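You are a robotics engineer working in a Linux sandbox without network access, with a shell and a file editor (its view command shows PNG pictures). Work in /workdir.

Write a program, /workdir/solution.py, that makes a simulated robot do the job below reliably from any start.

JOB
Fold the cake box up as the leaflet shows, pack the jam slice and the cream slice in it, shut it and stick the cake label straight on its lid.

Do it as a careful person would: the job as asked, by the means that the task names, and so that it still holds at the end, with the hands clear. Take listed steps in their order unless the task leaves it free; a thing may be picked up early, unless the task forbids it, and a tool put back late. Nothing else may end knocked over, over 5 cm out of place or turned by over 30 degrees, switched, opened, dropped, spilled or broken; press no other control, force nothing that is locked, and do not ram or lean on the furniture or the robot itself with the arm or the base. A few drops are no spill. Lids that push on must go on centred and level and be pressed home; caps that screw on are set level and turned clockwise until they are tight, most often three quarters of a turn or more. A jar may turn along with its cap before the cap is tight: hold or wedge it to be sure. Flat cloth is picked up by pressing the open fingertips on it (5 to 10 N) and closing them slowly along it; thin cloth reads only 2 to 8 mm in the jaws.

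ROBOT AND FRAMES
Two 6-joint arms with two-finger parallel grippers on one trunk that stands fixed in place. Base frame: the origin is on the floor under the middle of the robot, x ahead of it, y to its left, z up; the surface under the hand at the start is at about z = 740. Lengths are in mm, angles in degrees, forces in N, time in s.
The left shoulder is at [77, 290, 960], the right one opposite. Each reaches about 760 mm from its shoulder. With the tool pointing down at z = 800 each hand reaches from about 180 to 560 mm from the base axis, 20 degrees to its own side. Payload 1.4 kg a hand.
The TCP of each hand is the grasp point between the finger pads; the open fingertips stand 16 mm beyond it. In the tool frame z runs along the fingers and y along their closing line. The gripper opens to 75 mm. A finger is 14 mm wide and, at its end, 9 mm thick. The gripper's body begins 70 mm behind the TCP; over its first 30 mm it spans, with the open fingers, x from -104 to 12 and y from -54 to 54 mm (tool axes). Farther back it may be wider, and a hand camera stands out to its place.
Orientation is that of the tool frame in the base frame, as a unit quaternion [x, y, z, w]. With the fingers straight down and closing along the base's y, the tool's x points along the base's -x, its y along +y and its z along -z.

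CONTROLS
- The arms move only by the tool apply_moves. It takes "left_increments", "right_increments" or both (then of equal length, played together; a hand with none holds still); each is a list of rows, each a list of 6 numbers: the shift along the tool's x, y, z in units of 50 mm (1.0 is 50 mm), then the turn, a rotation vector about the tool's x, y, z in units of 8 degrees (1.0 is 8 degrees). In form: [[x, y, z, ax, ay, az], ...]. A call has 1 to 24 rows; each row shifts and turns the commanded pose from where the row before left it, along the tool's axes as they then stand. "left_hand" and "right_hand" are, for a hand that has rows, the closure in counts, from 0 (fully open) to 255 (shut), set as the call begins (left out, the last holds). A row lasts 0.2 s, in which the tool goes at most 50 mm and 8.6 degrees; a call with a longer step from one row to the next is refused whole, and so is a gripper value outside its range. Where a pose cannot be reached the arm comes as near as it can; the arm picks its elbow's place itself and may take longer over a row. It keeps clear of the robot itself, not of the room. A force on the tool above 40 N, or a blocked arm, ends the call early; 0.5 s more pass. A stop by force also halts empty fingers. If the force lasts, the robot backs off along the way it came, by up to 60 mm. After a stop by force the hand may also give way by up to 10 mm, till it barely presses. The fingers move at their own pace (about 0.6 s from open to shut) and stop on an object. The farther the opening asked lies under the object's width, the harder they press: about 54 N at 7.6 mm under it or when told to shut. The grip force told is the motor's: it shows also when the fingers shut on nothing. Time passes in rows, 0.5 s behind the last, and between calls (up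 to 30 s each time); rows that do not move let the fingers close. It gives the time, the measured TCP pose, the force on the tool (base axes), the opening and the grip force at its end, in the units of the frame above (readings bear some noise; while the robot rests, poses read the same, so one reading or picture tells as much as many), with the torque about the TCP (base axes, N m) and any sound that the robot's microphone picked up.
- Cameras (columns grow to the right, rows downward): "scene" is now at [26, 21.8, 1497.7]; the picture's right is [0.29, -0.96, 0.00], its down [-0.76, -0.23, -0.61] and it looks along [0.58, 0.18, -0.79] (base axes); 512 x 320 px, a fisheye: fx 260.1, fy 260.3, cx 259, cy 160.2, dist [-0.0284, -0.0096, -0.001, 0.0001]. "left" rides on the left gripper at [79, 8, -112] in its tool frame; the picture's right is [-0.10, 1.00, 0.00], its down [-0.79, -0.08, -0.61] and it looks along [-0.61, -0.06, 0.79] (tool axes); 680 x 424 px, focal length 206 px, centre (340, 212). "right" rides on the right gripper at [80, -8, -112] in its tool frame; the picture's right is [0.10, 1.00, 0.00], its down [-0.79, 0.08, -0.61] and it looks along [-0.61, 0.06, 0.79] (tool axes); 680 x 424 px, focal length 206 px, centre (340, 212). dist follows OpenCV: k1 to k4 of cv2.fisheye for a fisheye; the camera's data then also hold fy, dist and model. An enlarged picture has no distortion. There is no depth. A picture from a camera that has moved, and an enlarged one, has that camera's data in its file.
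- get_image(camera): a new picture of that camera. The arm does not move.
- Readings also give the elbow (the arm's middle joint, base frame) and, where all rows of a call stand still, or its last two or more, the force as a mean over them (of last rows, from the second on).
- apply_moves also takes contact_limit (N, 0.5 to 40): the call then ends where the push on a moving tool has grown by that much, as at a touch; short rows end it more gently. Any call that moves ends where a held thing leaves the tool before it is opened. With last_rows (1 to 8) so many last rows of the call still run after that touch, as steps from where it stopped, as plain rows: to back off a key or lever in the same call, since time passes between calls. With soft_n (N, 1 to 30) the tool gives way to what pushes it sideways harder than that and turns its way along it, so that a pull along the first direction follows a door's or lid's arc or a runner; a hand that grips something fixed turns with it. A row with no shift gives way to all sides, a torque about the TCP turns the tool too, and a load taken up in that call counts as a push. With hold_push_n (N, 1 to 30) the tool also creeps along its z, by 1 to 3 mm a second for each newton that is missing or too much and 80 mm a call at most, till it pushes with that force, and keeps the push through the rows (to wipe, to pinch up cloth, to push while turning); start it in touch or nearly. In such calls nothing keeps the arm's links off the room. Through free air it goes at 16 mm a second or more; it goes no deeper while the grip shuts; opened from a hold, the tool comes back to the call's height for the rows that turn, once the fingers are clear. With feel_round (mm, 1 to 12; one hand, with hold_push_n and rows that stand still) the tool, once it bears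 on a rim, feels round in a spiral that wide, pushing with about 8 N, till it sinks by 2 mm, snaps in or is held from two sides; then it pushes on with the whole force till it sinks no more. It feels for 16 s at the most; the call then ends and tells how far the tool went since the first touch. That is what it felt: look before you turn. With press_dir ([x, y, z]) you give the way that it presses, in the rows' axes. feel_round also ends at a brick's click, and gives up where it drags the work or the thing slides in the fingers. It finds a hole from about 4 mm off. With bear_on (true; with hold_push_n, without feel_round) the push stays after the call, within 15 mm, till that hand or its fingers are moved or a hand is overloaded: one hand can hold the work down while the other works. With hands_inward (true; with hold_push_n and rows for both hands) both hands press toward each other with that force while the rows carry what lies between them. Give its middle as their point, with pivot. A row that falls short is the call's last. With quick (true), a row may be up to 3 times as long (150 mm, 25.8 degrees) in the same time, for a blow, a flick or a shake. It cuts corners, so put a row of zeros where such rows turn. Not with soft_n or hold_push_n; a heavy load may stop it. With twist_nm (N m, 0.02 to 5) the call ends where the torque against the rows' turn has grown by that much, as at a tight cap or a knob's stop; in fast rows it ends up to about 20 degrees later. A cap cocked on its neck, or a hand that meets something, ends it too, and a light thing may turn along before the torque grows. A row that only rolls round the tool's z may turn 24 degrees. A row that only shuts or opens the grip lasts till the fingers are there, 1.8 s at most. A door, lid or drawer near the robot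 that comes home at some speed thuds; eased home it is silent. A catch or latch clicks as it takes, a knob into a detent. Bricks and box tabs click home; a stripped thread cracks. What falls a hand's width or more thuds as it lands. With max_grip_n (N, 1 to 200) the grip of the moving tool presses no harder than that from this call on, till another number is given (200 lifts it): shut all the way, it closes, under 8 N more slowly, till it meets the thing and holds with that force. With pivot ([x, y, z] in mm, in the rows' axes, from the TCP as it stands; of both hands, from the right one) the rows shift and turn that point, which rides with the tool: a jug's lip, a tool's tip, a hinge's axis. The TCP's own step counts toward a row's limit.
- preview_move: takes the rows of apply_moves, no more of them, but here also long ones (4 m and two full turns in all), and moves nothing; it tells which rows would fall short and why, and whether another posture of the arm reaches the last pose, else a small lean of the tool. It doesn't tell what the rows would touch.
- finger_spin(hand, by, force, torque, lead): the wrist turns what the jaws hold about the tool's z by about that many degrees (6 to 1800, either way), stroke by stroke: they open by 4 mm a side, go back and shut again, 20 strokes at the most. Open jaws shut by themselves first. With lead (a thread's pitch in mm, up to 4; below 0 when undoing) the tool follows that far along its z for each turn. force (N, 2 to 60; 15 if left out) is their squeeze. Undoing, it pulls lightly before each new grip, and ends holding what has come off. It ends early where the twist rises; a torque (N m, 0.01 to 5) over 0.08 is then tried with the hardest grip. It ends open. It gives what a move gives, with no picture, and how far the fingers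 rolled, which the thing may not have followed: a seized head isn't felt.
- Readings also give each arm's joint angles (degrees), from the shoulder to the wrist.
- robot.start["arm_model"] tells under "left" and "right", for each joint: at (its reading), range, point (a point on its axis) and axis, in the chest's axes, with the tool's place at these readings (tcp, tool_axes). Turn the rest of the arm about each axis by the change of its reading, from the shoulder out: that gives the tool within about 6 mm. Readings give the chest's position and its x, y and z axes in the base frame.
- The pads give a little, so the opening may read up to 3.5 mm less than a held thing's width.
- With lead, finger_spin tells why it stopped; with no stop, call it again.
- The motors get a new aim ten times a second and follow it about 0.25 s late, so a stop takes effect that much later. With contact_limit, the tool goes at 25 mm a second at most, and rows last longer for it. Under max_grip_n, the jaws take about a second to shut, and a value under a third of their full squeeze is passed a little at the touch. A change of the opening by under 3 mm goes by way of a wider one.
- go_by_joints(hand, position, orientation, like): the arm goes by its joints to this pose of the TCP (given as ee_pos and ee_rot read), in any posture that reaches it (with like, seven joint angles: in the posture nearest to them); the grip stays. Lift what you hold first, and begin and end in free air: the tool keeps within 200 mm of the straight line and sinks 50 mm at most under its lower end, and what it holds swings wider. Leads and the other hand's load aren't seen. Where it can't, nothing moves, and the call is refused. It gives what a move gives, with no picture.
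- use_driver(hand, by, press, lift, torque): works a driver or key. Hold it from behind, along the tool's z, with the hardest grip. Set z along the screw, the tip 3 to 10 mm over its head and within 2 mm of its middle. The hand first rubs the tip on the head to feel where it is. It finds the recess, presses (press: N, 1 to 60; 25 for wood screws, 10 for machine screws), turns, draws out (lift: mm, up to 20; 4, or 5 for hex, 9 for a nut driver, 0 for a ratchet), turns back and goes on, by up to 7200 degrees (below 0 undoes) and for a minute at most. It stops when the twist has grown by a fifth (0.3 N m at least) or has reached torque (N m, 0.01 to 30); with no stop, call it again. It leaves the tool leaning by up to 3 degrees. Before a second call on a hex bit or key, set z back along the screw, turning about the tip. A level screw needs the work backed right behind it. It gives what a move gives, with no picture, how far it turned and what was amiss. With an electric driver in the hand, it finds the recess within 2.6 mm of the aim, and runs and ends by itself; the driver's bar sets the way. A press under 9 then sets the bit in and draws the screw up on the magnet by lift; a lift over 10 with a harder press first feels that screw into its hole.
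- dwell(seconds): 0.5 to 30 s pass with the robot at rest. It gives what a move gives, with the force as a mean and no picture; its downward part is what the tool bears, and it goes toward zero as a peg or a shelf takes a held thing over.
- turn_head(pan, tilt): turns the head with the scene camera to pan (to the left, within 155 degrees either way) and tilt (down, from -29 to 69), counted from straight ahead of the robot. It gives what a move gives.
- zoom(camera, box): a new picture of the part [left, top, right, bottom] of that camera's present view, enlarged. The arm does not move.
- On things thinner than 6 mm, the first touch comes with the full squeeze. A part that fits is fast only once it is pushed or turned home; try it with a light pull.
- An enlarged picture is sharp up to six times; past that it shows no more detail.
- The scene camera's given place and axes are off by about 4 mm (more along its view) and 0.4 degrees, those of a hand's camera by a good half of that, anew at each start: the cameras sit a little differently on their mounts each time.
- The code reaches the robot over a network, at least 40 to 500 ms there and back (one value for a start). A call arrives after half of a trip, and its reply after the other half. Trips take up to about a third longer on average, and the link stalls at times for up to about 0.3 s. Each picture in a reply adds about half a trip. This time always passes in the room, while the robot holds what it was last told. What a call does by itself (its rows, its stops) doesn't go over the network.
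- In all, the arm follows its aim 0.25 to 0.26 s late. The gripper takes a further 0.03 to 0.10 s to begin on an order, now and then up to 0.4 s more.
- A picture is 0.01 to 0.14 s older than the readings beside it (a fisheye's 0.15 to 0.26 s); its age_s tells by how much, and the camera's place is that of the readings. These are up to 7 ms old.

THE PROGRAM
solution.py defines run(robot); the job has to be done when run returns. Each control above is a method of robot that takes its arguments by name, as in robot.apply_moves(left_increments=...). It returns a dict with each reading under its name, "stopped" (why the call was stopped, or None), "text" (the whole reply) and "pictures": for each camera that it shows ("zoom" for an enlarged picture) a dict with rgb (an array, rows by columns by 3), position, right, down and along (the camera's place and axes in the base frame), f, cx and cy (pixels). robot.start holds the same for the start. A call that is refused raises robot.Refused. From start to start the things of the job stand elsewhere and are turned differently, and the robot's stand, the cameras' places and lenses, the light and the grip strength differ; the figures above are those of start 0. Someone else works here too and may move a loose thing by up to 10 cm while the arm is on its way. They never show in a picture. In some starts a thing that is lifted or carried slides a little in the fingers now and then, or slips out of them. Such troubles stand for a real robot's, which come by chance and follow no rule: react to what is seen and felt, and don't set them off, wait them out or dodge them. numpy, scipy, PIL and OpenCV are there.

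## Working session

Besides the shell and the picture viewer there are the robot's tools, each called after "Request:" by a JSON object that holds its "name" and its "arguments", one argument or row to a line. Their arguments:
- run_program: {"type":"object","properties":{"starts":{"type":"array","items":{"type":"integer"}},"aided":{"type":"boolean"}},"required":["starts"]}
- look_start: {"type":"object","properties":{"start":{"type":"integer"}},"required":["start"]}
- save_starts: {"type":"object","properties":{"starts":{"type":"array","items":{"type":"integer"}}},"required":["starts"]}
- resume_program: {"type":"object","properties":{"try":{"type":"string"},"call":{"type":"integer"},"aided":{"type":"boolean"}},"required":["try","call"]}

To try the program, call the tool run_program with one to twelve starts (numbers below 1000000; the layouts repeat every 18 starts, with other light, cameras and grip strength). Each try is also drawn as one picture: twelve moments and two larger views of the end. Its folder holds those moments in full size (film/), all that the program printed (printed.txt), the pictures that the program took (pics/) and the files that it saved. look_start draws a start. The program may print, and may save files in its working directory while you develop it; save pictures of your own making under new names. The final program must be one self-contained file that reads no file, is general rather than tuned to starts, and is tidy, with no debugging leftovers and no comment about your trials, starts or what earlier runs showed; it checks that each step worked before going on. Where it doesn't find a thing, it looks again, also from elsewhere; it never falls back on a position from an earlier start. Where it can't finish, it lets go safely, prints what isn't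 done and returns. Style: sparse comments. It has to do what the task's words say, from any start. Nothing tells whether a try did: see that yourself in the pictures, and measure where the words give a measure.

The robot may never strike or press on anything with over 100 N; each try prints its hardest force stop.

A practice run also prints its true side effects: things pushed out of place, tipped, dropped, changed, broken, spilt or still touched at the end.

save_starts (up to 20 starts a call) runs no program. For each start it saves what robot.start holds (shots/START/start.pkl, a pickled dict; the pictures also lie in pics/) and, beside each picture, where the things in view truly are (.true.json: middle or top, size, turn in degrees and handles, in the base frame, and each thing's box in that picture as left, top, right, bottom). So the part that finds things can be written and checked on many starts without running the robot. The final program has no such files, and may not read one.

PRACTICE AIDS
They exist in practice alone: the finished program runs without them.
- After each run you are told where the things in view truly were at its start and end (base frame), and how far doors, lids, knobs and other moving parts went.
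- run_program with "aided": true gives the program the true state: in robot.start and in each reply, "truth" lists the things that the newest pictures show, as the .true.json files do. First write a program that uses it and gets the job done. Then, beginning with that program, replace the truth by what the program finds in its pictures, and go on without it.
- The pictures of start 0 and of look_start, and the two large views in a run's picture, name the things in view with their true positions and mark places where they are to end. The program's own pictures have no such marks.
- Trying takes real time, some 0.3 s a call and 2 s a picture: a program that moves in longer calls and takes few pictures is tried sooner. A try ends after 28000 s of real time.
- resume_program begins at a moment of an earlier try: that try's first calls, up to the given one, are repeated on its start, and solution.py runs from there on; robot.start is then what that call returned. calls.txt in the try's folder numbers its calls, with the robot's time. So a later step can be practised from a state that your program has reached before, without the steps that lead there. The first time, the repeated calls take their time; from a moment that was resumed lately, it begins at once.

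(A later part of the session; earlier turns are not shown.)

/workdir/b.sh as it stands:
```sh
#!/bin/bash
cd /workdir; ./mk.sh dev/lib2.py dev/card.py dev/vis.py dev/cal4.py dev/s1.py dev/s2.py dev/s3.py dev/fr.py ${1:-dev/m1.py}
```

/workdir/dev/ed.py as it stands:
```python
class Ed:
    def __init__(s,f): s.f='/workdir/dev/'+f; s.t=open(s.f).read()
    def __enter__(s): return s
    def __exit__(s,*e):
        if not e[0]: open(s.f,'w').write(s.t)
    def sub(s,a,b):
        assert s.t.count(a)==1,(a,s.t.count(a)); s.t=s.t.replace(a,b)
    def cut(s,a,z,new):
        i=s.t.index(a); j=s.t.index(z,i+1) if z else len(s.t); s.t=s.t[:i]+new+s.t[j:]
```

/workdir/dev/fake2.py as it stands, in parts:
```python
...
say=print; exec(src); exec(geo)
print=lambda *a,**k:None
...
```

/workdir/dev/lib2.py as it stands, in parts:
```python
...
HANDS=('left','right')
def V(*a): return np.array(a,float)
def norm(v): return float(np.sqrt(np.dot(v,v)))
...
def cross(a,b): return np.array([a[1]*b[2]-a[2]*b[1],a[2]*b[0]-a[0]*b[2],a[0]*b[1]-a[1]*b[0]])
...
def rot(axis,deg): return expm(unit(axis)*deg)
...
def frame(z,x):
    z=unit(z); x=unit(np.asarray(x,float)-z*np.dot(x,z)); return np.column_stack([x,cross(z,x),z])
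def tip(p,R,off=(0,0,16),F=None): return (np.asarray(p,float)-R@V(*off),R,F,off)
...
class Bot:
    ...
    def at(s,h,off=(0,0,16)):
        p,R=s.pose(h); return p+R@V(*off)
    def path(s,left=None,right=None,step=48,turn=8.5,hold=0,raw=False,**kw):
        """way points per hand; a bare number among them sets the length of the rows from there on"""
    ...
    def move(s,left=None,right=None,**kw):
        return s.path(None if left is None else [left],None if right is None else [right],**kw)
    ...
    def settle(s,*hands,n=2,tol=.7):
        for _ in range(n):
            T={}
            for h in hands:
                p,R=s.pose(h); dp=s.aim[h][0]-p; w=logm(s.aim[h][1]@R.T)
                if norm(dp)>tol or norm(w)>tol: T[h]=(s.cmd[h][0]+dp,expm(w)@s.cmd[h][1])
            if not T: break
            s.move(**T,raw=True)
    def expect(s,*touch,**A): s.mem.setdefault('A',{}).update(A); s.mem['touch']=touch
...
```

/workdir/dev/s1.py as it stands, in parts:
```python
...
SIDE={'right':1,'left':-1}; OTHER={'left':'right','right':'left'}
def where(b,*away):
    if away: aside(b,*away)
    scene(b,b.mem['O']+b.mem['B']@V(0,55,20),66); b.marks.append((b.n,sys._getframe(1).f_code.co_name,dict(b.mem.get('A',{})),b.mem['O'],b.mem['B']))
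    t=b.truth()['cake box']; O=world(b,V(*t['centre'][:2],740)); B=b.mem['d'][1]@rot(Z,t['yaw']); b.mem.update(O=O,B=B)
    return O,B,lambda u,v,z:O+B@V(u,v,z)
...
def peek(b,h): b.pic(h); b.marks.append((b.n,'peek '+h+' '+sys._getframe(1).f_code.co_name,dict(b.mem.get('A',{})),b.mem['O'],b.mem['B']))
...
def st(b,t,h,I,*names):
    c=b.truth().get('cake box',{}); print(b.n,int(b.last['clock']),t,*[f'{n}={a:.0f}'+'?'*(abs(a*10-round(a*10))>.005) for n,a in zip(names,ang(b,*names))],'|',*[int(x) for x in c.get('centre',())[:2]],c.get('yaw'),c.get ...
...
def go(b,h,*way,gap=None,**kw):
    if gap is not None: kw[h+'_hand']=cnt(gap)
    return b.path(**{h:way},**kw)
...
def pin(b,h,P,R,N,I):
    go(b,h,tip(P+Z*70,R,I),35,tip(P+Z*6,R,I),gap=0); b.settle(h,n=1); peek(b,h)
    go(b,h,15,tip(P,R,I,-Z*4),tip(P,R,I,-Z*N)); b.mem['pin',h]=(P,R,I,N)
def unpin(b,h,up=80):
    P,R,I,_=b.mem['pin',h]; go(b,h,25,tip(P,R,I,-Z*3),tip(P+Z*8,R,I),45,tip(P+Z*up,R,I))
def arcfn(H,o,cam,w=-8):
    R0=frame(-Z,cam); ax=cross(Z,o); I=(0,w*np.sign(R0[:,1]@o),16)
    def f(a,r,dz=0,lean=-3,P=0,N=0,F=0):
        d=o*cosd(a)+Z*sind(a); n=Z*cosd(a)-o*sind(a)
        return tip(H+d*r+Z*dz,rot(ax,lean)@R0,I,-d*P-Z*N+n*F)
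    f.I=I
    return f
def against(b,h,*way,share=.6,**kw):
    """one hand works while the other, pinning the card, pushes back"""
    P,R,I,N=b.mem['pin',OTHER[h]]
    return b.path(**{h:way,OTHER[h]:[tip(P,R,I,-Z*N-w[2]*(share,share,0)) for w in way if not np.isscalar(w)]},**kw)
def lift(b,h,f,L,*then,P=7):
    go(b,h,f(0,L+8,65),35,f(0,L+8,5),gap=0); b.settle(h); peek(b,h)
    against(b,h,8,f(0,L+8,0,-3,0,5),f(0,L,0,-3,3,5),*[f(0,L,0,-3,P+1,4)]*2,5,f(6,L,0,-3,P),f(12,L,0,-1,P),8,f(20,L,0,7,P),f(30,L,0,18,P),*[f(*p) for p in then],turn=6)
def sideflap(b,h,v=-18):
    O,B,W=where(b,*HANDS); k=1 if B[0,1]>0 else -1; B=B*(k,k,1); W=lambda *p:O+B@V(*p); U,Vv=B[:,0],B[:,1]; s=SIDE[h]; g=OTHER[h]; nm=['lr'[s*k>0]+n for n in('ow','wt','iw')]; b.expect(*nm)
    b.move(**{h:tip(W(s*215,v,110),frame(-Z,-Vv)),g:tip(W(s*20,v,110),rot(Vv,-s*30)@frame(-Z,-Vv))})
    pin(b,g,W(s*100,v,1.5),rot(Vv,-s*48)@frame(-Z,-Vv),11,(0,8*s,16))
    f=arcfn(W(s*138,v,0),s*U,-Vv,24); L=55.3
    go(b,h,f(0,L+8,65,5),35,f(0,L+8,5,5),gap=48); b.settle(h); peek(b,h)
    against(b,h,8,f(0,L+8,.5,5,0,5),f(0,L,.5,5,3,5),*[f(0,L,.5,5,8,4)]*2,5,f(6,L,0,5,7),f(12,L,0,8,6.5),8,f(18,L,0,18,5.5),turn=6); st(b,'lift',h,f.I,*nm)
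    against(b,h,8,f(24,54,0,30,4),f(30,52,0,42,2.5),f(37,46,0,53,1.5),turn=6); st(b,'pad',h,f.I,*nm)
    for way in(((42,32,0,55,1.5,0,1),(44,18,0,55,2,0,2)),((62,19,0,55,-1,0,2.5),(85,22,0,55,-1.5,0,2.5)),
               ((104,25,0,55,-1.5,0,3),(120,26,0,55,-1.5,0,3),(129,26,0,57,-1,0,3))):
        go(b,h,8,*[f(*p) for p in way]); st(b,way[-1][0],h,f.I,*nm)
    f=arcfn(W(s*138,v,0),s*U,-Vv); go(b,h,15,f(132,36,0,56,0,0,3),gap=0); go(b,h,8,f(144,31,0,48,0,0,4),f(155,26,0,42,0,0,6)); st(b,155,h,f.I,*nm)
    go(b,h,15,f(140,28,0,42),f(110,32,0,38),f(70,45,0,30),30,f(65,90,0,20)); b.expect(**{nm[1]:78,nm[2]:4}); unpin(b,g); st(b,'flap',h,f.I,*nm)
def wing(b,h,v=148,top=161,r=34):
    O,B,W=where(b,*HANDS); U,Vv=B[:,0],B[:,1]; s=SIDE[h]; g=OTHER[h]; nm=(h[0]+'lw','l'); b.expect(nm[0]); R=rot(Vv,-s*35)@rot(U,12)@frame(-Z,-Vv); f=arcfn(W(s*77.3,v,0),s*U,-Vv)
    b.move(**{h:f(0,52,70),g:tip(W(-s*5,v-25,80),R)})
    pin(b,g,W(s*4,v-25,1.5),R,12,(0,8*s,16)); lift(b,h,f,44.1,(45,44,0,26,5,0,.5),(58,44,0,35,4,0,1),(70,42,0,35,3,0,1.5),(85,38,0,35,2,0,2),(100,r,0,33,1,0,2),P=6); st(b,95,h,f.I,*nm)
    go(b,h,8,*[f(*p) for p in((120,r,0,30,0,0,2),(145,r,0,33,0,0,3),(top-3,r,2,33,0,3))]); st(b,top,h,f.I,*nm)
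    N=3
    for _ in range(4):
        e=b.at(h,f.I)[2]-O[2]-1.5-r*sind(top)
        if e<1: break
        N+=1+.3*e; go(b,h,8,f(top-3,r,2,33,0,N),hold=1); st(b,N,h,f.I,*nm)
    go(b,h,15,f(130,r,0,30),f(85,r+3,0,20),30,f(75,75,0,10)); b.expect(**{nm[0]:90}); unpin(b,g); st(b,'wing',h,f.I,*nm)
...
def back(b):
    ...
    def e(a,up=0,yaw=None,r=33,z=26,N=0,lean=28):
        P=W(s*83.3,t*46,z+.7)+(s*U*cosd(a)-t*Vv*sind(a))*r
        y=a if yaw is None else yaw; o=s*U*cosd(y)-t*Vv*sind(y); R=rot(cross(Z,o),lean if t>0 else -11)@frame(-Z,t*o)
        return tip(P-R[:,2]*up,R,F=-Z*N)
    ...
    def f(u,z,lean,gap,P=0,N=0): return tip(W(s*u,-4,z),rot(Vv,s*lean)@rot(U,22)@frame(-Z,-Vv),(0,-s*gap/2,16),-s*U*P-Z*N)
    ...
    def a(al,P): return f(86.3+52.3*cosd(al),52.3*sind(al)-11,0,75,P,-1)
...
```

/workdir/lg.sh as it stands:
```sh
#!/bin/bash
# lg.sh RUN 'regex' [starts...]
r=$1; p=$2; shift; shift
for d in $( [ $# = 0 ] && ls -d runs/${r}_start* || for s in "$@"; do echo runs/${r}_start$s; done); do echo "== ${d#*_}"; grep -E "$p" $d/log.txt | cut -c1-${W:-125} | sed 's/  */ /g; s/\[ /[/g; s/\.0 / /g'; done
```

Request:
{"name": "run_program", "arguments": {
  "starts": [0,5,10,2],
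  "aided": true
}}

```text
start 0: the program ran to its end; ended at 150 s after 95 calls; force stops 0; side effects: none; picture: runs/078_start0/film.png
truly, at the start (base frame, mm): cake box middle [426.0, -38.0, 741.0], turned -120.0 degrees; jam slice middle [343.0, 174.0, 753.0], turned -146.0 degrees; cake box inside top [430.0, -40.0, 742.0], turned -120.0 degrees; cream slice middle [386.0, 272.0, 753.0], turned -6.0 degrees; cake label middle [473.0, -425.0, 815.0], turned -106.0 degrees; cake box right wall top middle [357.0, -160.0, 741.0], turned to -0.0 degrees (shut 90.0, open 0.0); cake box right inner wall middle [343.0, -184.0, 741.0], turned to -0.0 degrees (shut 90.0, open 0.0); cake box right outer wall middle [371.0, -135.0, 741.0], turned to -0.0 degrees (shut 90.0, open 0.0); cake box right back ear middle [436.0, -162.0, 741.0], turned to 0.0 degrees (shut 90.0, open 0.0); cake box right front ear middle [314.0, -93.0, 741.0], turned to -0.0 degrees (shut 90.0, open 0.0); cake box left front ear middle [416.0, 86.0, 741.0], turned to -0.0 degrees (shut 90.0, open 0.0); cake box front wall middle [364.0, -2.0, 741.0], turned to 0.0 degrees (shut 90.0, open 0.0); cake box right lid wing middle [504.0, -193.0, 741.0], turned to 0.0 degrees (shut 90.0, open 0.0); cake box back wall middle [489.0, -73.0, 741.0], turned to -0.0 degrees (shut 90.0, open 0.0); cake box left outer wall middle [481.0, 60.0, 741.0], turned to -0.0 degrees (shut 90.0, open 0.0); cake box left wall top middle [495.0, 84.0, 741.0], turned to -0.0 degrees (shut 90.0, open 0.0)
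truly, at the end (base frame, mm): cake box middle [424.0, -37.0, 741.0], turned -119.0 degrees; jam slice middle [423.0, 378.0, 753.0], turned 180.0 degrees; cake box inside top [428.0, -39.0, 742.0], turned -119.0 degrees; cream slice middle [511.0, 325.0, 753.0], turned 0.0 degrees; cake label middle [473.0, -425.0, 815.0], turned -106.0 degrees; cake box right inner wall middle [344.0, -184.0, 743.0], turned to 0.9 degrees (shut 90.0, open 0.0); cake box right wall top middle [357.0, -160.0, 741.0], turned to 3.5 degrees (shut 90.0, open 0.0); cake box right outer wall middle [371.0, -135.0, 741.0], turned to 0.0 degrees (shut 90.0, open 0.0); cake box right back ear middle [436.0, -161.0, 741.0], turned to 0.1 degrees (shut 90.0, open 0.0); cake box right front ear middle [313.0, -94.0, 741.0], turned to 0.1 degrees (shut 90.0, open 0.0); cake box right lid wing middle [504.0, -191.0, 741.0], turned to 0.0 degrees (shut 90.0, open 0.0); cake box left front ear middle [412.0, 87.0, 741.0], turned to -0.0 degrees (shut 90.0, open 0.0); label feeder middle [519.0, -438.0, 777.0], turned -106.0 degrees; cake box left inner wall middle [505.0, 110.0, 741.0], turned to -0.0 degrees (shut 90.0, open 0.0); cake box left wall top middle [492.0, 86.0, 741.0], turned to -0.0 degrees (shut 90.0, open 0.0); cake box back wall middle [488.0, -72.0, 741.0], turned to 0.0 degrees (shut 90.0, open 0.0)
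truly, parts that move: cake box right wall top turns from 90 (shut) to 0 (open) degrees: -0 at the start, -0 to 17.1 on the way, 3.5 at the end; cake box right inner wall turns from 90 (shut) to 0 (open) degrees: -0 at the start, -1.3 to 15 on the way, 0.9 at the end; cake box right outer wall turns from 90 (shut) to 0 (open) degrees: -0 at the start, -0 to -0 on the way, 0 at the end; cake box right back ear turns from 90 (shut) to 0 (open) degrees: 0 at the start, 0 to 0.1 on the way, 0.1 at the end; cake box right front ear turns from 90 (shut) to 0 (open) degrees: -0 at the start, -0 to 0.1 on the way, 0.1 at the end; cake box left front ear turns from 90 (shut) to 0 (open) degrees: -0 at the start, -0 to -0 on the way, -0 at the end; cake box front wall turns from 90 (shut) to 0 (open) degrees: 0 at the start, 0 to 0.1 on the way, 0.1 at the end; cake box right lid wing turns from 90 (shut) to 0 (open) degrees: 0 at the start, 0 to 0 on the way, 0 at the end
95 RuntimeError('rwt=3.5') main:664 prepare:658 need:527

start 5: the program ran to its end; ended at 188 s after 120 calls; force stops 0; side effects: none; picture: runs/078_start5/film.png
truly, at the start (base frame, mm): cake box middle [320.0, -40.0, 741.0], turned -117.0 degrees; jam slice middle [238.0, 159.0, 753.0], turned -88.0 degrees; cake box inside top [323.0, -42.0, 742.0], turned -117.0 degrees; cream slice middle [375.0, 386.0, 753.0], turned 69.0 degrees; cake label middle [353.0, -340.0, 815.0], turned -98.0 degrees; cake box left inner wall middle [397.0, 109.0, 741.0], turned to -0.0 degrees (shut 90.0, open 0.0); cake box left wall top middle [384.0, 85.0, 741.0], turned to -0.0 degrees (shut 90.0, open 0.0); cake box left front ear middle [305.0, 84.0, 741.0], turned to -0.0 degrees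 (shut 90.0, open 0.0); cake box left outer wall middle [371.0, 60.0, 741.0], turned to -0.0 degrees (shut 90.0, open 0.0); cake box right back ear middle [335.0, -164.0, 741.0], turned to 0.0 degrees (shut 90.0, open 0.0); cake box right outer wall middle [269.0, -139.0, 741.0], turned to -0.0 degrees (shut 90.0, open 0.0); cake box right wall top middle [256.0, -165.0, 741.0], turned to -0.0 degrees (shut 90.0, open 0.0); cake box left back ear middle [430.0, 20.0, 741.0], turned to 0.0 degrees (shut 90.0, open 0.0); cake box right inner wall middle [243.0, -189.0, 741.0], turned to -0.0 degrees (shut 90.0, open 0.0); cake box back wall middle [384.0, -73.0, 741.0], turned to -0.0 degrees (shut 90.0, open 0.0); cake box right lid wing middle [403.0, -192.0, 741.0], turned to 0.0 degrees (shut 90.0, open 0.0)
truly, at the end (base frame, mm): cake box middle [306.0, 51.0, 741.0], turned -91.0 degrees; cake box inside top [310.0, 51.0, 742.0], turned -91.0 degrees; cream slice middle [375.0, 386.0, 753.0], turned 69.0 degrees; cake label middle [353.0, -340.0, 815.0], turned -98.0 degrees; cake box right inner wall middle [303.0, -117.0, 742.0], turned to 1.1 degrees (shut 90.0, open 0.0); cake box right outer wall middle [304.0, -61.0, 741.0], turned to -0.0 degrees (shut 90.0, open 0.0); cake box right wall top middle [304.0, -89.0, 741.0], turned to 1.2 degrees (shut 90.0, open 0.0); cake box right front ear middle [234.0, -51.0, 741.0], turned to 0.1 degrees (shut 90.0, open 0.0); cake box right back ear middle [374.0, -53.0, 741.0], turned to 0.1 degrees (shut 90.0, open 0.0); cake box front wall middle [234.0, 52.0, 741.0], turned to 0.3 degrees (shut 90.0, open 0.0); cake box back wall middle [378.0, 50.0, 741.0], turned to 0.0 degrees (shut 90.0, open 0.0); cake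 box right lid wing middle [448.0, -48.0, 741.0], turned to 0.0 degrees (shut 90.0, open 0.0); cake box lid middle [449.0, 48.0, 741.0], turned to -0.0 degrees (shut 90.0, open 0.0); cake box left front ear middle [238.0, 155.0, 741.0], turned to 0.1 degrees (shut 90.0, open 0.0); cake box left outer wall middle [308.0, 163.0, 741.0], turned to 0.3 degrees (shut 90.0, open 0.0); cake box left back ear middle [378.0, 153.0, 741.0], turned to 0.0 degrees (shut 90.0, open 0.0)
truly, parts that move: cake box left inner wall turns from 90 (shut) to 0 (open) degrees: -0 at the start, -0.1 to 16.1 on the way, 3.9 at the end; cake box left wall top turns from 90 (shut) to 0 (open) degrees: -0 at the start, -0 to 141 on the way, 75.9 at the end; cake box left front ear turns from 90 (shut) to 0 (open) degrees: -0 at the start, -0 to 0.1 on the way, 0.1 at the end; cake box left outer wall turns from 90 (shut) to 0 (open) degrees: -0 at the start, -0 to 0.3 on the way, 0.3 at the end; cake box right back ear turns from 90 (shut) to 0 (open) degrees: 0 at the start, 0 to 0.1 on the way, 0.1 at the end; cake box right outer wall turns from 90 (shut) to 0 (open) degrees: -0 at the start, -0 to -0 on the way, -0 at the end; cake box right wall top turns from 90 (shut) to 0 (open) degrees: -0 at the start, -0 to 14.2 on the way, 1.2 at the end; cake box left back ear turns from 90 (shut) to 0 (open) degrees: 0 at the start, 0 to 0 on the way, 0 at the end
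120 RuntimeError('end') main:664 prepare:660 wing:694

start 10: the program ran to its end; ended at 195 s after 130 calls; force stops 0; side effects: none; picture: runs/078_start10/film.png
truly, at the start (base frame, mm): cake box middle [427.0, -31.0, 741.0], turned -57.0 degrees; jam slice middle [444.0, 286.0, 753.0], turned -169.0 degrees; cake box inside top [430.0, -29.0, 742.0], turned -57.0 degrees; cream slice middle [578.0, 171.0, 755.0], turned -43.0 degrees; cake label middle [336.0, -307.0, 815.0], turned -120.0 degrees; cake box right front ear middle [424.0, -156.0, 741.0], turned to -0.0 degrees (shut 90.0, open 0.0); cake box front wall middle [367.0, -70.0, 741.0], turned to -0.0 degrees (shut 90.0, open 0.0); label feeder middle [378.0, -331.0, 777.0], turned -120.0 degrees; cake box right outer wall middle [488.0, -125.0, 741.0], turned to -0.0 degrees (shut 90.0, open 0.0); cake box right wall top middle [503.0, -149.0, 741.0], turned to -0.0 degrees (shut 90.0, open 0.0); cake box right inner wall middle [518.0, -172.0, 741.0], turned to -0.0 degrees (shut 90.0, open 0.0); cake box left front ear middle [312.0, 17.0, 741.0], turned to -0.0 degrees (shut 90.0, open 0.0); cake box right back ear middle [542.0, -80.0, 741.0], turned to 0.0 degrees (shut 90.0, open 0.0); cake box back wall middle [488.0, 8.0, 741.0], turned to -0.0 degrees (shut 90.0, open 0.0); cake box left outer wall middle [366.0, 63.0, 741.0], turned to 0.0 degrees (shut 90.0, open 0.0); cake box left wall top middle [351.0, 87.0, 741.0], turned to -0.0 degrees (shut 90.0, open 0.0)
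truly, at the end (base frame, mm): cake box middle [344.0, 83.0, 741.0], turned -90.0 degrees; jam slice middle [400.0, 382.0, 753.0], turned -180.0 degrees; cake box inside top [348.0, 83.0, 742.0], turned -90.0 degrees; cream slice middle [495.0, 339.0, 753.0], turned 1.0 degrees; cake label middle [336.0, -307.0, 815.0], turned -120.0 degrees; cake box right inner wall middle [344.0, -85.0, 742.0], turned to 1.0 degrees (shut 90.0, open 0.0); cake box right outer wall middle [344.0, -29.0, 741.0], turned to -0.0 degrees (shut 90.0, open 0.0); cake box right wall top middle [344.0, -57.0, 741.0], turned to 1.0 degrees (shut 90.0, open 0.0); cake box right front ear middle [274.0, -20.0, 741.0], turned to 0.1 degrees (shut 90.0, open 0.0); cake box right back ear middle [414.0, -20.0, 741.0], turned to 0.1 degrees (shut 90.0, open 0.0); cake box front wall middle [273.0, 83.0, 741.0], turned to 0.1 degrees (shut 90.0, open 0.0); cake box back wall middle [416.0, 83.0, 741.0], turned to 0.0 degrees (shut 90.0, open 0.0); cake box right lid wing middle [488.0, -13.0, 741.0], turned to 0.0 degrees (shut 90.0, open 0.0); cake box lid middle [487.0, 83.0, 741.0], turned to 0.0 degrees (shut 90.0, open 0.0); cake box left front ear middle [274.0, 186.0, 741.0], turned to 0.1 degrees (shut 90.0, open 0.0); cake box left outer wall middle [344.0, 195.0, 741.0], turned to -0.0 degrees (shut 90.0, open 0.0)
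truly, parts that move: cake box right front ear turns from 90 (shut) to 0 (open) degrees: -0 at the start, -0 to 0.1 on the way, 0.1 at the end; cake box front wall turns from 90 (shut) to 0 (open) degrees: -0 at the start, -0 to 0.1 on the way, 0.1 at the end; cake box right outer wall turns from 90 (shut) to 0 (open) degrees: -0 at the start, -0 to -0 on the way, -0 at the end; cake box right wall top turns from 90 (shut) to 0 (open) degrees: -0 at the start, -0 to 13.5 on the way, 1 at the end; cake box right inner wall turns from 90 (shut) to 0 (open) degrees: -0 at the start, -0 to 13.5 on the way, 1 at the end; cake box left front ear turns from 90 (shut) to 0 (open) degrees: -0 at the start, -0 to 0.1 on the way, 0.1 at the end; cake box right back ear turns from 90 (shut) to 0 (open) degrees: 0 at the start, 0 to 0.1 on the way, 0.1 at the end; cake box back wall turns from 90 (shut) to 0 (open) degrees: -0 at the start, -0 to 0.1 on the way, 0 at the end
130 RuntimeError('end') main:664 prepare:660 wing:694

start 2: the program ran to its end; ended at 202 s after 128 calls; force stops 0; side effects: none; picture: runs/078_start2/film.png
truly, at the start (base frame, mm): cake box middle [313.0, -47.0, 741.0], turned -83.0 degrees; jam slice middle [420.0, 278.0, 753.0], turned -59.0 degrees; cake box inside top [317.0, -47.0, 742.0], turned -83.0 degrees; cream slice middle [436.0, 150.0, 753.0], turned 60.0 degrees; cake label middle [436.0, -386.0, 815.0], turned -119.0 degrees; cake box left inner wall middle [293.0, 120.0, 741.0], turned to -0.0 degrees (shut 90.0, open 0.0); cake box left wall top middle [297.0, 92.0, 741.0], turned to -0.0 degrees (shut 90.0, open 0.0); cake box left outer wall middle [300.0, 64.0, 741.0], turned to -0.0 degrees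 (shut 90.0, open 0.0); cake box left back ear middle [371.0, 64.0, 741.0], turned to 0.0 degrees (shut 90.0, open 0.0); cake box left front ear middle [231.0, 47.0, 741.0], turned to -0.0 degrees (shut 90.0, open 0.0); cake box right outer wall middle [327.0, -158.0, 741.0], turned to -0.0 degrees (shut 90.0, open 0.0); cake box left lid wing middle [445.0, 66.0, 741.0], turned to 0.0 degrees (shut 90.0, open 0.0); cake box right front ear middle [256.0, -158.0, 741.0], turned to -0.0 degrees (shut 90.0, open 0.0); cake box right wall top middle [330.0, -186.0, 741.0], turned to -0.0 degrees (shut 90.0, open 0.0); cake box right back ear middle [395.0, -141.0, 741.0], turned to 0.0 degrees (shut 90.0, open 0.0); cake box front wall middle [242.0, -56.0, 741.0], turned to 0.0 degrees (shut 90.0, open 0.0)
truly, at the end (base frame, mm): cake box middle [339.0, 7.0, 741.0], turned -90.0 degrees; jam slice middle [399.0, 328.0, 753.0], turned 1.0 degrees; cake box inside top [343.0, 7.0, 742.0], turned -90.0 degrees; cake label middle [436.0, -386.0, 815.0], turned -119.0 degrees; cake box right inner wall middle [340.0, -135.0, 771.0], turned to 3.4 degrees (shut 90.0, open 0.0); cake box right outer wall middle [340.0, -105.0, 741.0], turned to -0.0 degrees (shut 90.0, open 0.0); cake box right wall top middle [340.0, -131.0, 743.0], turned to 77.7 degrees (shut 90.0, open 0.0); cake box right front ear middle [269.0, -96.0, 741.0], turned to 0.1 degrees (shut 90.0, open 0.0); cake box right back ear middle [410.0, -95.0, 741.0], turned to 0.1 degrees (shut 90.0, open 0.0); cake box front wall middle [267.0, 7.0, 741.0], turned to 0.3 degrees (shut 90.0, open 0.0); cake box back wall middle [411.0, 8.0, 741.0], turned to -0.0 degrees (shut 90.0, open 0.0); cake box right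 lid wing middle [483.0, -88.0, 741.0], turned to 0.0 degrees (shut 90.0, open 0.0); cake box lid middle [482.0, 8.0, 741.0], turned to 0.0 degrees (shut 90.0, open 0.0); cake box left front ear middle [268.0, 110.0, 741.0], turned to 0.1 degrees (shut 90.0, open 0.0); cake box left outer wall middle [339.0, 119.0, 741.0], turned to -0.0 degrees (shut 90.0, open 0.0); cake box left back ear middle [409.0, 111.0, 741.0], turned to 0.1 degrees (shut 90.0, open 0.0)
truly, parts that move: cake box left inner wall turns from 90 (shut) to 0 (open) degrees: -0 at the start, -0.1 to 21.4 on the way, 7.6 at the end; cake box left wall top turns from 90 (shut) to 0 (open) degrees: -0 at the start, -0 to 139.4 on the way, 74.8 at the end; cake box left outer wall turns from 90 (shut) to 0 (open) degrees: -0 at the start, -0 to 0.2 on the way, -0 at the end; cake box left back ear turns from 90 (shut) to 0 (open) degrees: 0 at the start, 0 to 0.1 on the way, 0.1 at the end; cake box left front ear turns from 90 (shut) to 0 (open) degrees: -0 at the start, -0 to 0.1 on the way, 0.1 at the end; cake box right outer wall turns from 90 (shut) to 0 (open) degrees: -0 at the start, -0 to 0.1 on the way, -0 at the end; cake box left lid wing turns from 90 (shut) to 0 (open) degrees: 0 at the start, 0 to 0 on the way, 0 at the end; cake box right front ear turns from 90 (shut) to 0 (open) degrees: -0 at the start, -0 to 0.1 on the way, 0.1 at the end
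128 RuntimeError('end') main:664 prepare:660 wing:694
```

```bash
cd /workdir && ./lg.sh 078 'wt=' | sed -E 's/[lr]ow=[-0-9]+ //; s/\| [-0-9]+ [-0-9]+ [-0-9]+//'
```

```text
== start0
60 94 ('push', 60, 3.5) rwt=0 riw=-0  [191 -17 1] [-9 2 -5]
61 96 up rwt=1 riw=1  [159 -7 21] [4 -2 1]
66 103 ('push', 60, 2) rwt=1 riw=1  [192 -16 1] [-6 -2 -4]
67 106 up rwt=8 riw=8  [190 -16 14] [-1 -4 1]
71 112 ('push', 60, 0.5) rwt=1 riw=-0  [192 -16 1] [-10 2 -5]
72 115 up rwt=0 riw=0  [174 -10 17] [-2 -1 1]
78 125 lift rwt=17 riw=15  [184 -17 29] [-1 1 -1]
81 128 rest rwt=1 riw=-1  [202 -16 5] [-5 3 -1]
82 131 push rwt=1 riw=-1  [192 -15 1] [-7 -1 -4]
83 133 lift rwt=4 riw=1  [171 -10 22] [2 -2 2]
84 135 pad rwt=4 riw=1  [173 -17 29] [0 -1 -5]
85 136 44 rwt=4 riw=1  [144 -15 20] [-1 0 -5]
86 138 85 rwt=4 riw=1  [132 -14 31] [-1 -2 0]
87 139 129 rwt=4 riw=1  [117 -13 24] [-1 -1 -3]
89 142 155 rwt=4 riw=1  [115 -17 11] [-3 0 -5]
91 146 flap rwt=4 riw=1  [176 -19 80] [1 -2 1]
RuntimeError: rwt=3.5
== start10
60 91 ('push', 60, 3.5) lwt=0 liw=-0  [-191 -17 0] [6 0 -4]
61 93 up lwt=1 liw=1  [-152 -7 25] [-4 -1 0]
66 100 ('push', 60, 2) lwt=0 liw=1  [-191 -16 0] [5 -2 -3]
67 102 up lwt=8 liw=8  [-189 -16 13] [0 -1 1]
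72 110 ('push', 60, 0.5) lwt=1 liw=0  [-191 -16 0] [9 0 -4]
73 112 up lwt=7 liw=7  [-189 -16 12] [3 0 2]
80 123 lift lwt=18 liw=16  [-184 -14 29] [-1 -4 1]
83 126 rest lwt=1 liw=0  [-203 -19 5] [2 0 0]
84 129 push lwt=1 liw=0  [-190 -15 0] [4 -2 -2]
85 131 lift lwt=10 liw=9  [-188 -15 15] [-1 -2 2]
86 133 pad lwt=20 liw=16  [-177 -17 24] [-1 -3 -1]
87 135 44 lwt=34 liw=15  [-153 -16 12] [5 -2 4]
88 136 85 lwt=82 liw=12  [-136 -15 26] [3 -1 4]
89 138 129 lwt=117 liw=12  [-116 -14 28] [2 -1 -7]
91 140 155 lwt=149 liw=-3  [-108 -16 20] [5 1 -5]
93 144 flap lwt=76 liw=4  [-178 -19 78] [0 -2 4]
117 174 lift rwt=14 riw=14  [187 -18 26] [-2 -6 1]
120 177 rest rwt=0 riw=0  [203 -20 4] [-1 1 1]
121 180 push rwt=0 riw=0  [192 -19 2] [-6 0 -4]
122 182 lift rwt=1 riw=1  [174 -14 21] [-1 2 0]
123 184 pad rwt=1 riw=1  [173 -17 28] [0 -3 -1]
124 185 44 rwt=1 riw=1  [145 -18 18] [0 1 -1]
125 186 85 rwt=1 riw=1  [134 -19 29] [-1 -2 3]
126 188 129 rwt=1 riw=1  [115 -19 23] [1 3 -1]
128 190 155 rwt=1 riw=1  [114 -21 13] [-3 0 -5]
130 194 flap rwt=1 riw=1  [177 -19 77] [-1 1 3]
== start2
59 98 ('push', 60, 3.5) lwt=0 liw=-0  [-190 -18 0] [6 0 -3]
60 100 up lwt=1 liw=1  [-163 -9 20] [-1 0 0]
65 107 ('push', 60, 2) lwt=1 liw=1  [-190 -17 -1] [9 2 -4]
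66 109 up lwt=9 liw=10  [-188 -17 15] [2 -2 0]
71 116 ('push', 60, 0.5) lwt=0 liw=-0  [-190 -17 -1] [11 4 -4]
72 118 up lwt=1 liw=1  [-164 -8 21] [-1 -1 0]
78 128 lift lwt=23 liw=21  [-179 -16 34] [1 1 -4]
81 131 rest lwt=6 liw=5  [-202 -17 5] [2 2 -2]
82 134 push lwt=5 liw=6  [-189 -17 0] [7 1 -3]
83 136 lift lwt=20 liw=18  [-178 -17 20] [0 -1 0]
84 138 pad lwt=22 liw=19  [-176 -18 27] [0 2 -5]
85 139 44 lwt=43 liw=19  [-151 -17 16] [4 1 -3]
86 141 85 lwt=78 liw=16  [-138 -18 26] [3 -1 0]
87 142 129 lwt=117 liw=16  [-119 -18 24] [2 1 -3]
89 145 155 lwt=139 liw=9  [-108 -17 22] [3 2 -9]
91 149 flap lwt=75 liw=7  [-175 -19 81] [0 1 0]
115 181 lift rwt=19 riw=16  [183 -17 31] [-2 -3 -2]
118 184 rest rwt=3 riw=-0  [203 -19 5] [2 -1 -2]
119 187 push rwt=3 riw=-0  [191 -17 1] [-6 1 -4]
120 189 lift rwt=14 riw=10  [186 -18 17] [-1 -3 0]
121 191 pad rwt=23 riw=15  [174 -18 26] [2 2 -2]
122 192 44 rwt=41 riw=13  [150 -16 15] [0 2 -3]
123 194 85 rwt=84 riw=11  [137 -17 24] [0 -1 1]
124 195 129 rwt=129 riw=10  [118 -18 23] [-1 -1 -3]
126 198 155 rwt=148 riw=1  [107 -19 23] [-2 0 -9]
128 202 flap rwt=78 riw=3  [174 -18 82] [1 1 0]
== start5
51 84 ('push', 60, 3.5) lwt=0 liw=-0  [-190 -18 1] [6 -1 -4]
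52 86 up lwt=0 liw=0  [-162 -24 10] [-2 2 2]
57 93 ('push', 60, 2) lwt=0 liw=0  [-190 -18 0] [7 2 -4]
58 95 up lwt=6 liw=6  [-189 -19 11] [4 -1 1]
63 101 ('push', 60, 0.5) lwt=0 liw=0  [-190 -20 0] [7 2 -5]
64 103 up lwt=4 liw=4  [-190 -21 8] [4 3 1]
70 112 lift lwt=17 liw=16  [-182 -19 29] [0 7 -2]
73 116 rest lwt=2 liw=1  [-203 -20 4] [0 7 -1]
74 118 push lwt=2 liw=1  [-190 -20 1] [5 2 -3]
75 120 lift lwt=12 liw=10  [-186 -20 17] [1 6 -1]
76 122 pad lwt=18 liw=16  [-176 -19 24] [0 2 -1]
77 124 44 lwt=25 liw=14  [-153 -18 13] [2 2 -1]
78 125 85 lwt=72 liw=13  [-140 -19 21] [4 -3 3]
79 127 129 lwt=126 liw=11  [-121 -21 21] [-3 12 -3]
81 129 155 lwt=141 liw=6  [-102 -20 28] [1 1 -9]
83 134 flap lwt=76 liw=4  [-177 -19 79] [2 -6 1]
107 166 lift rwt=14 riw=14  [186 -19 27] [0 0 0]
110 169 rest rwt=0 riw=0  [203 -17 5] [-2 5 -2]
111 172 push rwt=0 riw=0  [192 -18 2] [-5 1 -4]
112 174 lift rwt=1 riw=1  [173 -15 21] [3 -1 0]
113 176 pad rwt=1 riw=1  [173 -19 28] [1 -1 -3]
114 178 44 rwt=1 riw=1  [146 -16 17] [0 1 -3]
115 179 85 rwt=1 riw=1  [132 -19 29] [1 -2 1]
116 181 129 rwt=1 riw=1  [117 -16 23] [0 1 -3]
118 183 155 rwt=1 riw=1  [115 -22 12] [-4 3 -5]
120 187 flap rwt=1 riw=1  [175 -19 83] [-5 2 1]
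```

```bash
cd /workdir
python3 - <<'E'
import sys; sys.path.insert(0,'dev')
from ed import Ed
with Ed('s1.py') as e:
    e.sub("    f.I=I\n","    f.I=I; f.radius=lambda p:norm(cross(p-H,ax))\n")
    e.cut("def lift(b,h,f,L,*then,P=7):","def wing(",'''def lift(b,h,f,L,*then,P=7):
    for _ in range(3):
        go(b,h,f(0,L+8,65),35,f(0,L+8,5),gap=0); b.settle(h); peek(b,h)
        against(b,h,8,f(0,L+8,0,-3,0,5),f(0,L,0,-3,3,5),*[f(0,L,0,-3,P+1,4)]*2,5,f(6,L,0,-3,P),f(12,L,0,-1,P),8,f(20,L,0,7,P),turn=6)
        if f.radius(b.at(h,f.I))>L-9: return against(b,h,8,f(30,L,0,18,P),*[f(*p) for p in then],turn=6)
        print('RETRY lift',f.radius(b.at(h,f.I))); against(b,h,f(20,L+10,15))
    raise RuntimeError('lift')
def sideflap(b,h,v=-18):
    O,B,W=where(b,*HANDS); k=1 if B[0,1]>0 else -1; B=B*(k,k,1); W=lambda *p:O+B@V(*p); U,Vv=B[:,0],B[:,1]; s=SIDE[h]; g=OTHER[h]; nm=['lr'[s*k>0]+n for n in('ow','wt','iw')]; b.expect(*nm)
    b.move(**{h:tip(W(s*215,v,110),frame(-Z,-Vv)),g:tip(W(s*20,v,110),rot(Vv,-s*30)@frame(-Z,-Vv))})
    pin(b,g,W(s*98,v,1.5),rot(Vv,-s*48)@frame(-Z,-Vv),11,(0,8*s,16)); L=55.3; back,f=[arcfn(W(s*138,v,0),s*U,-Vv,w) for w in(-8,29)]
    for height in(34,36,38):
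        lift(b,h,back,L,(40,L,0,30,4.5)); short=O[2]+height-b.at(h,back.I)[2]
        if short>1: against(b,h,8,back(40+1.6*short,L,0,34,4))
        st(b,'lift',h,back.I,*nm); against(b,h,15,back(27,L+13,0,18))
        go(b,h,25,f(0,L+10,22,6),f(0,L+10,5,2.5),gap=58); b.settle(h,n=1); st(b,'rest',h,f.I,*nm)
        against(b,h,8,f(0,L+8,0,2.2,0,4),f(0,L,0,2.2,2,4),*[f(0,L,0,2.2,6,3)]*2,5,f(6,L,0,4,6),f(12,L,0,11,5),8,f(18,L,0,20,4.5),turn=6); st(b,'lift',h,f.I,*nm)
        if f.radius(b.at(h,f.I))>L-10: break
        print('RETRY pad'); against(b,h,f(20,L+10,15,10))
    against(b,h,8,f(24,54,0,32,3.5),f(30,52,0,44,2.5),f(37,46,0,53,1.5),turn=6); f=arcfn(W(s*138,v,0),s*U,-Vv,24)
    go(b,h,8,f(42,32,0,55,1.5,0,1),f(44,18,0,55,2,0,2),gap=48); st(b,44,h,f.I,*nm)
    go(b,h,8,*[f(*p) for p in((62,19,0,55,-1,0,2.5),(85,22,0,55,-1.5,0,2.5),(104,25,0,55,-1.5,0,3),(120,26,0,55,-1.5,0,3),(129,26,0,57,-1,0,3))]); f=back
    go(b,h,15,f(132,36,0,56,0,0,3),gap=0); go(b,h,8,f(144,31,0,48,0,0,4),f(155,26,0,42,0,0,6)); st(b,155,h,f.I,*nm)
    go(b,h,15,f(140,28,0,42),f(110,32,0,38),f(70,45,0,30),30,f(65,90,0,20)); b.expect(**{nm[1]:78,nm[2]:4}); unpin(b,g); st(b,'flap',h,f.I,*nm)
''')
E
./b.sh; time python3 dev/fake2.py 0 all | tail -22
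```

```text
[345. -10.] [355. -70.] [360. -10.] right
jam slice [343. 174. 767.] -146 grip 34 0 to [410. 375. 747.] 0 room 95
cream slice [386. 272. 767.] -6 grip -6 0 to [505. 330. 747.] 0 room 78
dry run done
real	0m12.388s
user	0m12.043s
sys	0m0.246s
```

```bash
cd /workdir && cat dev/fake2.py
```

```text
"""dry run of solution.py: python3 dev/fake.py RUN CALL"""
import sys,glob,os,builtins
src=open('/workdir/solution.py').read(); geo=open('/workdir/dev/geo2.py').read()
import pickle
import json
shot=int(sys.argv[1]); call=0; truth={}
for f in glob.glob(f'/workdir/shots/{shot}/pics/*.true.json'):
    for t in json.load(open(f))['things']: truth[t['name']]=t
last=pickle.load(open(f'/workdir/shots/{shot}/start.pkl','rb'))
EDGE=[268,316,220,262,312,196,316,224,260,268,268,216,220,304,312,316,320,224][shot]
os.makedirs('/tmp/fake',exist_ok=True); os.chdir('/tmp/fake')
say=print; exec(src); exec(geo)
print=lambda *a,**k:None
ALL={}
class Fake:
    class Refused(Exception): pass
    def __init__(s):
        s.cmd={h:(V(*last[h+'_ee_pos']),Rot.from_quat(last[h+'_ee_rot']).as_matrix()) for h in HANDS}; s.q={h:joints(last,h) for h in HANDS}; s.gap={h:last[h+'_finger_gap'] for h in HANDS}; s.n=call; s.start=s.rep()
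    def rep(s):
        r=dict(text='',stopped=None,truth=list(truth.values()),clock=0,pictures={})
        for h in HANDS:
            p,R=s.cmd[h]; r.update({h+'_ee_pos':p,h+'_ee_rot':Rot.from_matrix(R).as_quat(),h+'_joint angles':np.insert(s.q[h],2,0),h+'_finger_gap':s.gap[h],h+'_gripper_force':0,h+'_force':[0,0,0],h+'_moment':[0,0,0]})
        return r
    def apply_moves(s,**kw):
        s.n+=1; W={}
        for h in HANDS:
            if h+'_hand' in kw: s.gap[h]=75*(1-kw[h+'_hand']/255)
        N=max(len(kw.get(h+'_increments',[])) for h in HANDS)
        for i in range(N):
            for h in HANDS:
                if h+'_increments' in kw:
                    r=V(*kw[h+'_increments'][i]); p,R=s.cmd[h]; s.cmd[h]=(p+R@r[:3]*50,R@expm(r[3:]*8))
                    if norm(r[:3])>1.001 or norm(r[3:])>1.075: W['step']=(0,i)
                    s.q[h],e=ik(h,*s.cmd[h],s.q[h]); m=np.minimum(s.q[h]-QLO,QHI-s.q[h])
                    if e>.5 or m.min()<2: W[h+' reach']=min(W.get(h+' reach',(9,)),(round(float(m.min()-e),1),i,list(np.round(s.q[h]).astype(int).tolist())))
            S={h:spheres(h,s.q[h],s.gap[h]) for h in HANDS}; d=clear(*S.values())
            if d[0]<6: W['arms']=min(W.get('arms',(99,)),(round(d[0]),i,*d[1:]))
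            for h in HANDS:
                d=deck(S[h])
                if d[0]<12: W[h+' deck']=min(W.get(h+' deck',(99,)),(round(d[0]),i,d[1]))
        s.warn(W); return s.rep()
    def physical(s,aim,T,kw):
        W={}; cur={h:aim[h][:2] for h in HANDS}; q=dict(s.q); gap={h:75*(1-kw[h+'_hand']/255) if h+'_hand' in kw else s.gap[h] for h in HANDS}
        for k in range(max(len(t) for t in T.values())):
            nx={h:T[h][min(k,len(T[h])-1)][:2] if h in T else cur[h] for h in HANDS}
            n=int(max(norm(nx[h][0]-cur[h][0])/25+norm(logm(nx[h][1]@cur[h][1].T))/12 for h in HANDS))+1
            for f in np.arange(1,n+1)/n:
                S={}
                for h in HANDS:
                    q[h],e=ik(h,cur[h][0]*(1-f)+nx[h][0]*f,expm(logm(nx[h][1]@cur[h][1].T)*f)@cur[h][1],q[h]); S[h]=a=spheres(h,q[h],gap[h])
                    if e>.5: W['P '+h+' reach']=(round(e),k)
                    m=len(WR)+len(BODY); z=a[:m,2]-a[:m,3]-742
                    if z.min()<4: W['P '+h+' table']=min(W.get('P '+h+' table',(99,)),(round(z.min()),k,part(z.argmin())))
                    d=deck(a)
                    if d[0]<4: W['P '+h+' deck']=min(W.get('P '+h+' deck',(99,)),(round(d[0]),k,d[1]))
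                    l=truth['cake label']; Bf=rot(Z,l['yaw']); c=np.abs((a[:,:3]-V(*l['centre'][:2],777)-Bf@V(0,49,0))@Bf)-(60,59,38); d=np.linalg.norm(np.maximum(c,0),axis=1)-a[:,3]
                    if d.min()<6: W['P '+h+' feeder']=min(W.get('P '+h+' feeder',(99,)),(round(d.min()),k,part(d.argmin())))
                if 'A' in BOT[0].mem:
                    for h in T:
                        for nm_,v_ in card_hits(*fk(h,q[h])[:2],gap[h],BOT[0].mem['O'],BOT[0].mem['B'],BOT[0].mem['A']).items():
                            if nm_ not in BOT[0].mem.get('touch',()): W[h[0]+'>'+nm_]=min(W.get(h[0]+'>'+nm_,(99,)),(*v_,k))
                d=clear(*S.values())
                if d[0]<6: W['P arms']=min(W.get('P arms',(99,)),(round(d[0]),k,*d[1:]))
            cur=nx
        s.warn(W)
    def warn(s,W):
        if W:
            f=sys._getframe(); ls=[]
            while f:
                if f.f_code.co_filename=='<string>': ls.append(f'{f.f_code.co_name}:{f.f_lineno-NL}')
                f=f.f_back
            ls=[l for l in ls[::-1] if l.split(':')[0] not in('main','path','move','call','apply_moves','warn','physical','run','go','grip','still','pin','unpin','within_reach','<listcomp>','<dictcomp>','rest','prepare','where','g')]
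            ls=ls or['main:0']; D=ALL.setdefault((ls[0].split(':')[0],sum(1 for _ in 'x')*COUNT[ls[0].split(':')[0]]),{}); ln=ls[0].split(':')[1]
            for k,v in W.items():
                if k.startswith('P ') and 'reach' in k: v=(-v[0],)+v[1:]
                if k not in D or v[0]<D[k][0]: D[k]=(*v,'L'+ln)
    def get_image(s,camera): s.n+=1; r=s.rep(); r['pictures']={camera:dict(rgb=np.zeros((424,680,3),np.uint8),position=X,right=X,down=Y,along=Z,f=200,cx=340,cy=212)}; return r
    def zoom(s,**k): return s.get_image('zoom')
    def __getattr__(s,n):
        def f(**k): s.n+=1; return s.rep()
        return f
NL=0
ang=lambda b,*n:[b.mem.get('A',{}).get(x,0) for x in n]
def where(b,*away):
    if away: aside(b,*away)
    return b.mem['O'],b.mem['B'],lambda u,v,z,O=b.mem['O'],B=b.mem['B']:O+B@V(u,v,z)
peek=close_look=st=lambda *a,**k:None
locate=lambda b,n:b.mem[n]
def main(b):
    t=truth['cake box']; stow(b,*HANDS); b.mem.update(O=V(*t['centre'][:2],740),B=rot(Z,t['yaw']),A={},table=dict(edge=EDGE,foot=EDGE+(368 if shot==7 else 395),wall={0:552,4:592,7:476,14:532,16:624}.get(shot,500))); b.mem['d']=(0,np.eye(3),0)
    for n in(*SLICES,'cake label'): b.mem[n]=(V(*truth[n]['centre'][:2],767 if n in SLICES else 815),truth[n]['yaw'])
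    S3=prepare(b)
    if len(sys.argv)>2: rest(b,S3)
import collections; COUNT=collections.Counter()
def counted(n,f):
    def g(*a,**k): COUNT[n]+=1; return f(*a,**k)
    return g
for n in("wing_in","sideflap",'wing','carry','ear','clamp','side','holder','pack'): globals()[n]=counted(n,globals()[n])
BOT=[]; _i=Bot.__init__
def _j(s,r): _i(s,r); BOT.append(s)
Bot.__init__=_j
Bot.settle=lambda *a,**k:None
Bot.save=Bot.dump=lambda s:None
run_=globals()['run']; run_(Fake()); [say(*k,'|',*[a+' '+','.join(map(str,b)).replace(' ','')+';' for a,b in v.items()]) for k,v in ALL.items()]; say('dry run done')
```

```bash
cd /workdir && python3 - <<'E'
import sys; sys.path.insert(0,'dev')
from ed import Ed
with Ed('fake2.py') as e:
    e.sub("Bot.settle=lambda *a,**k:None","Bot.settle=lambda *a,**k:None\nBot.pose=lambda s,h:s.aim[h][:2]")
    e.sub("print=lambda *a,**k:None","print=lambda *a,**k:say(*a) if 'Traceback' in str(a[:1]) else None")
E
time python3 dev/fake2.py 0 all | tail -22
```

```text
[345. -10.] [355. -70.] [360. -10.] right
jam slice [343. 174. 767.] -146 grip 34 0 to [410. 375. 747.] 0 room 95
cream slice [386. 272. 767.] -6 grip -6 0 to [505. 330. 747.] 0 room 78
back 0 | r>bw 2,up9,0,L459;
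front2 0 | l>bw 0,up52,0,L441; l>l 0,up56,0,L441;
ear 1 | r>rfe 1,up25,0,L480;
ear 2 | r>l -1,up21,3,L484;
ear 3 | l>lfe 1,up25,0,L480;
ear 4 | l>l -1,up21,3,L484;
holder 1 | l>llw 2,up92,0,L462;
side 1 | l>llw -1,up29,1,L513;
holder 2 | r>rlw 2,up92,0,L462;
main 0 | r>rlw 2,up92,0,L0; l>llw 2,up92,0,L0;
holder 3 | l>llw 2,up92,0,L462;
shut 0 | l>llw -3,up92,0,L551;
label 0 | P right feeder 0,0,fing,L649;
dry run done
real	2m3.955s
user	1m58.410s
sys	0m0.222s
```

```bash
cd /workdir; (for s in 1 3 4 6 8 9 11 12 13 15 16 17; do echo "== $s"; python3 dev/fake2.py $s; done > /tmp/dry_all.txt 2>&1 &) ; sleep 1; echo started
```

```text
started
```

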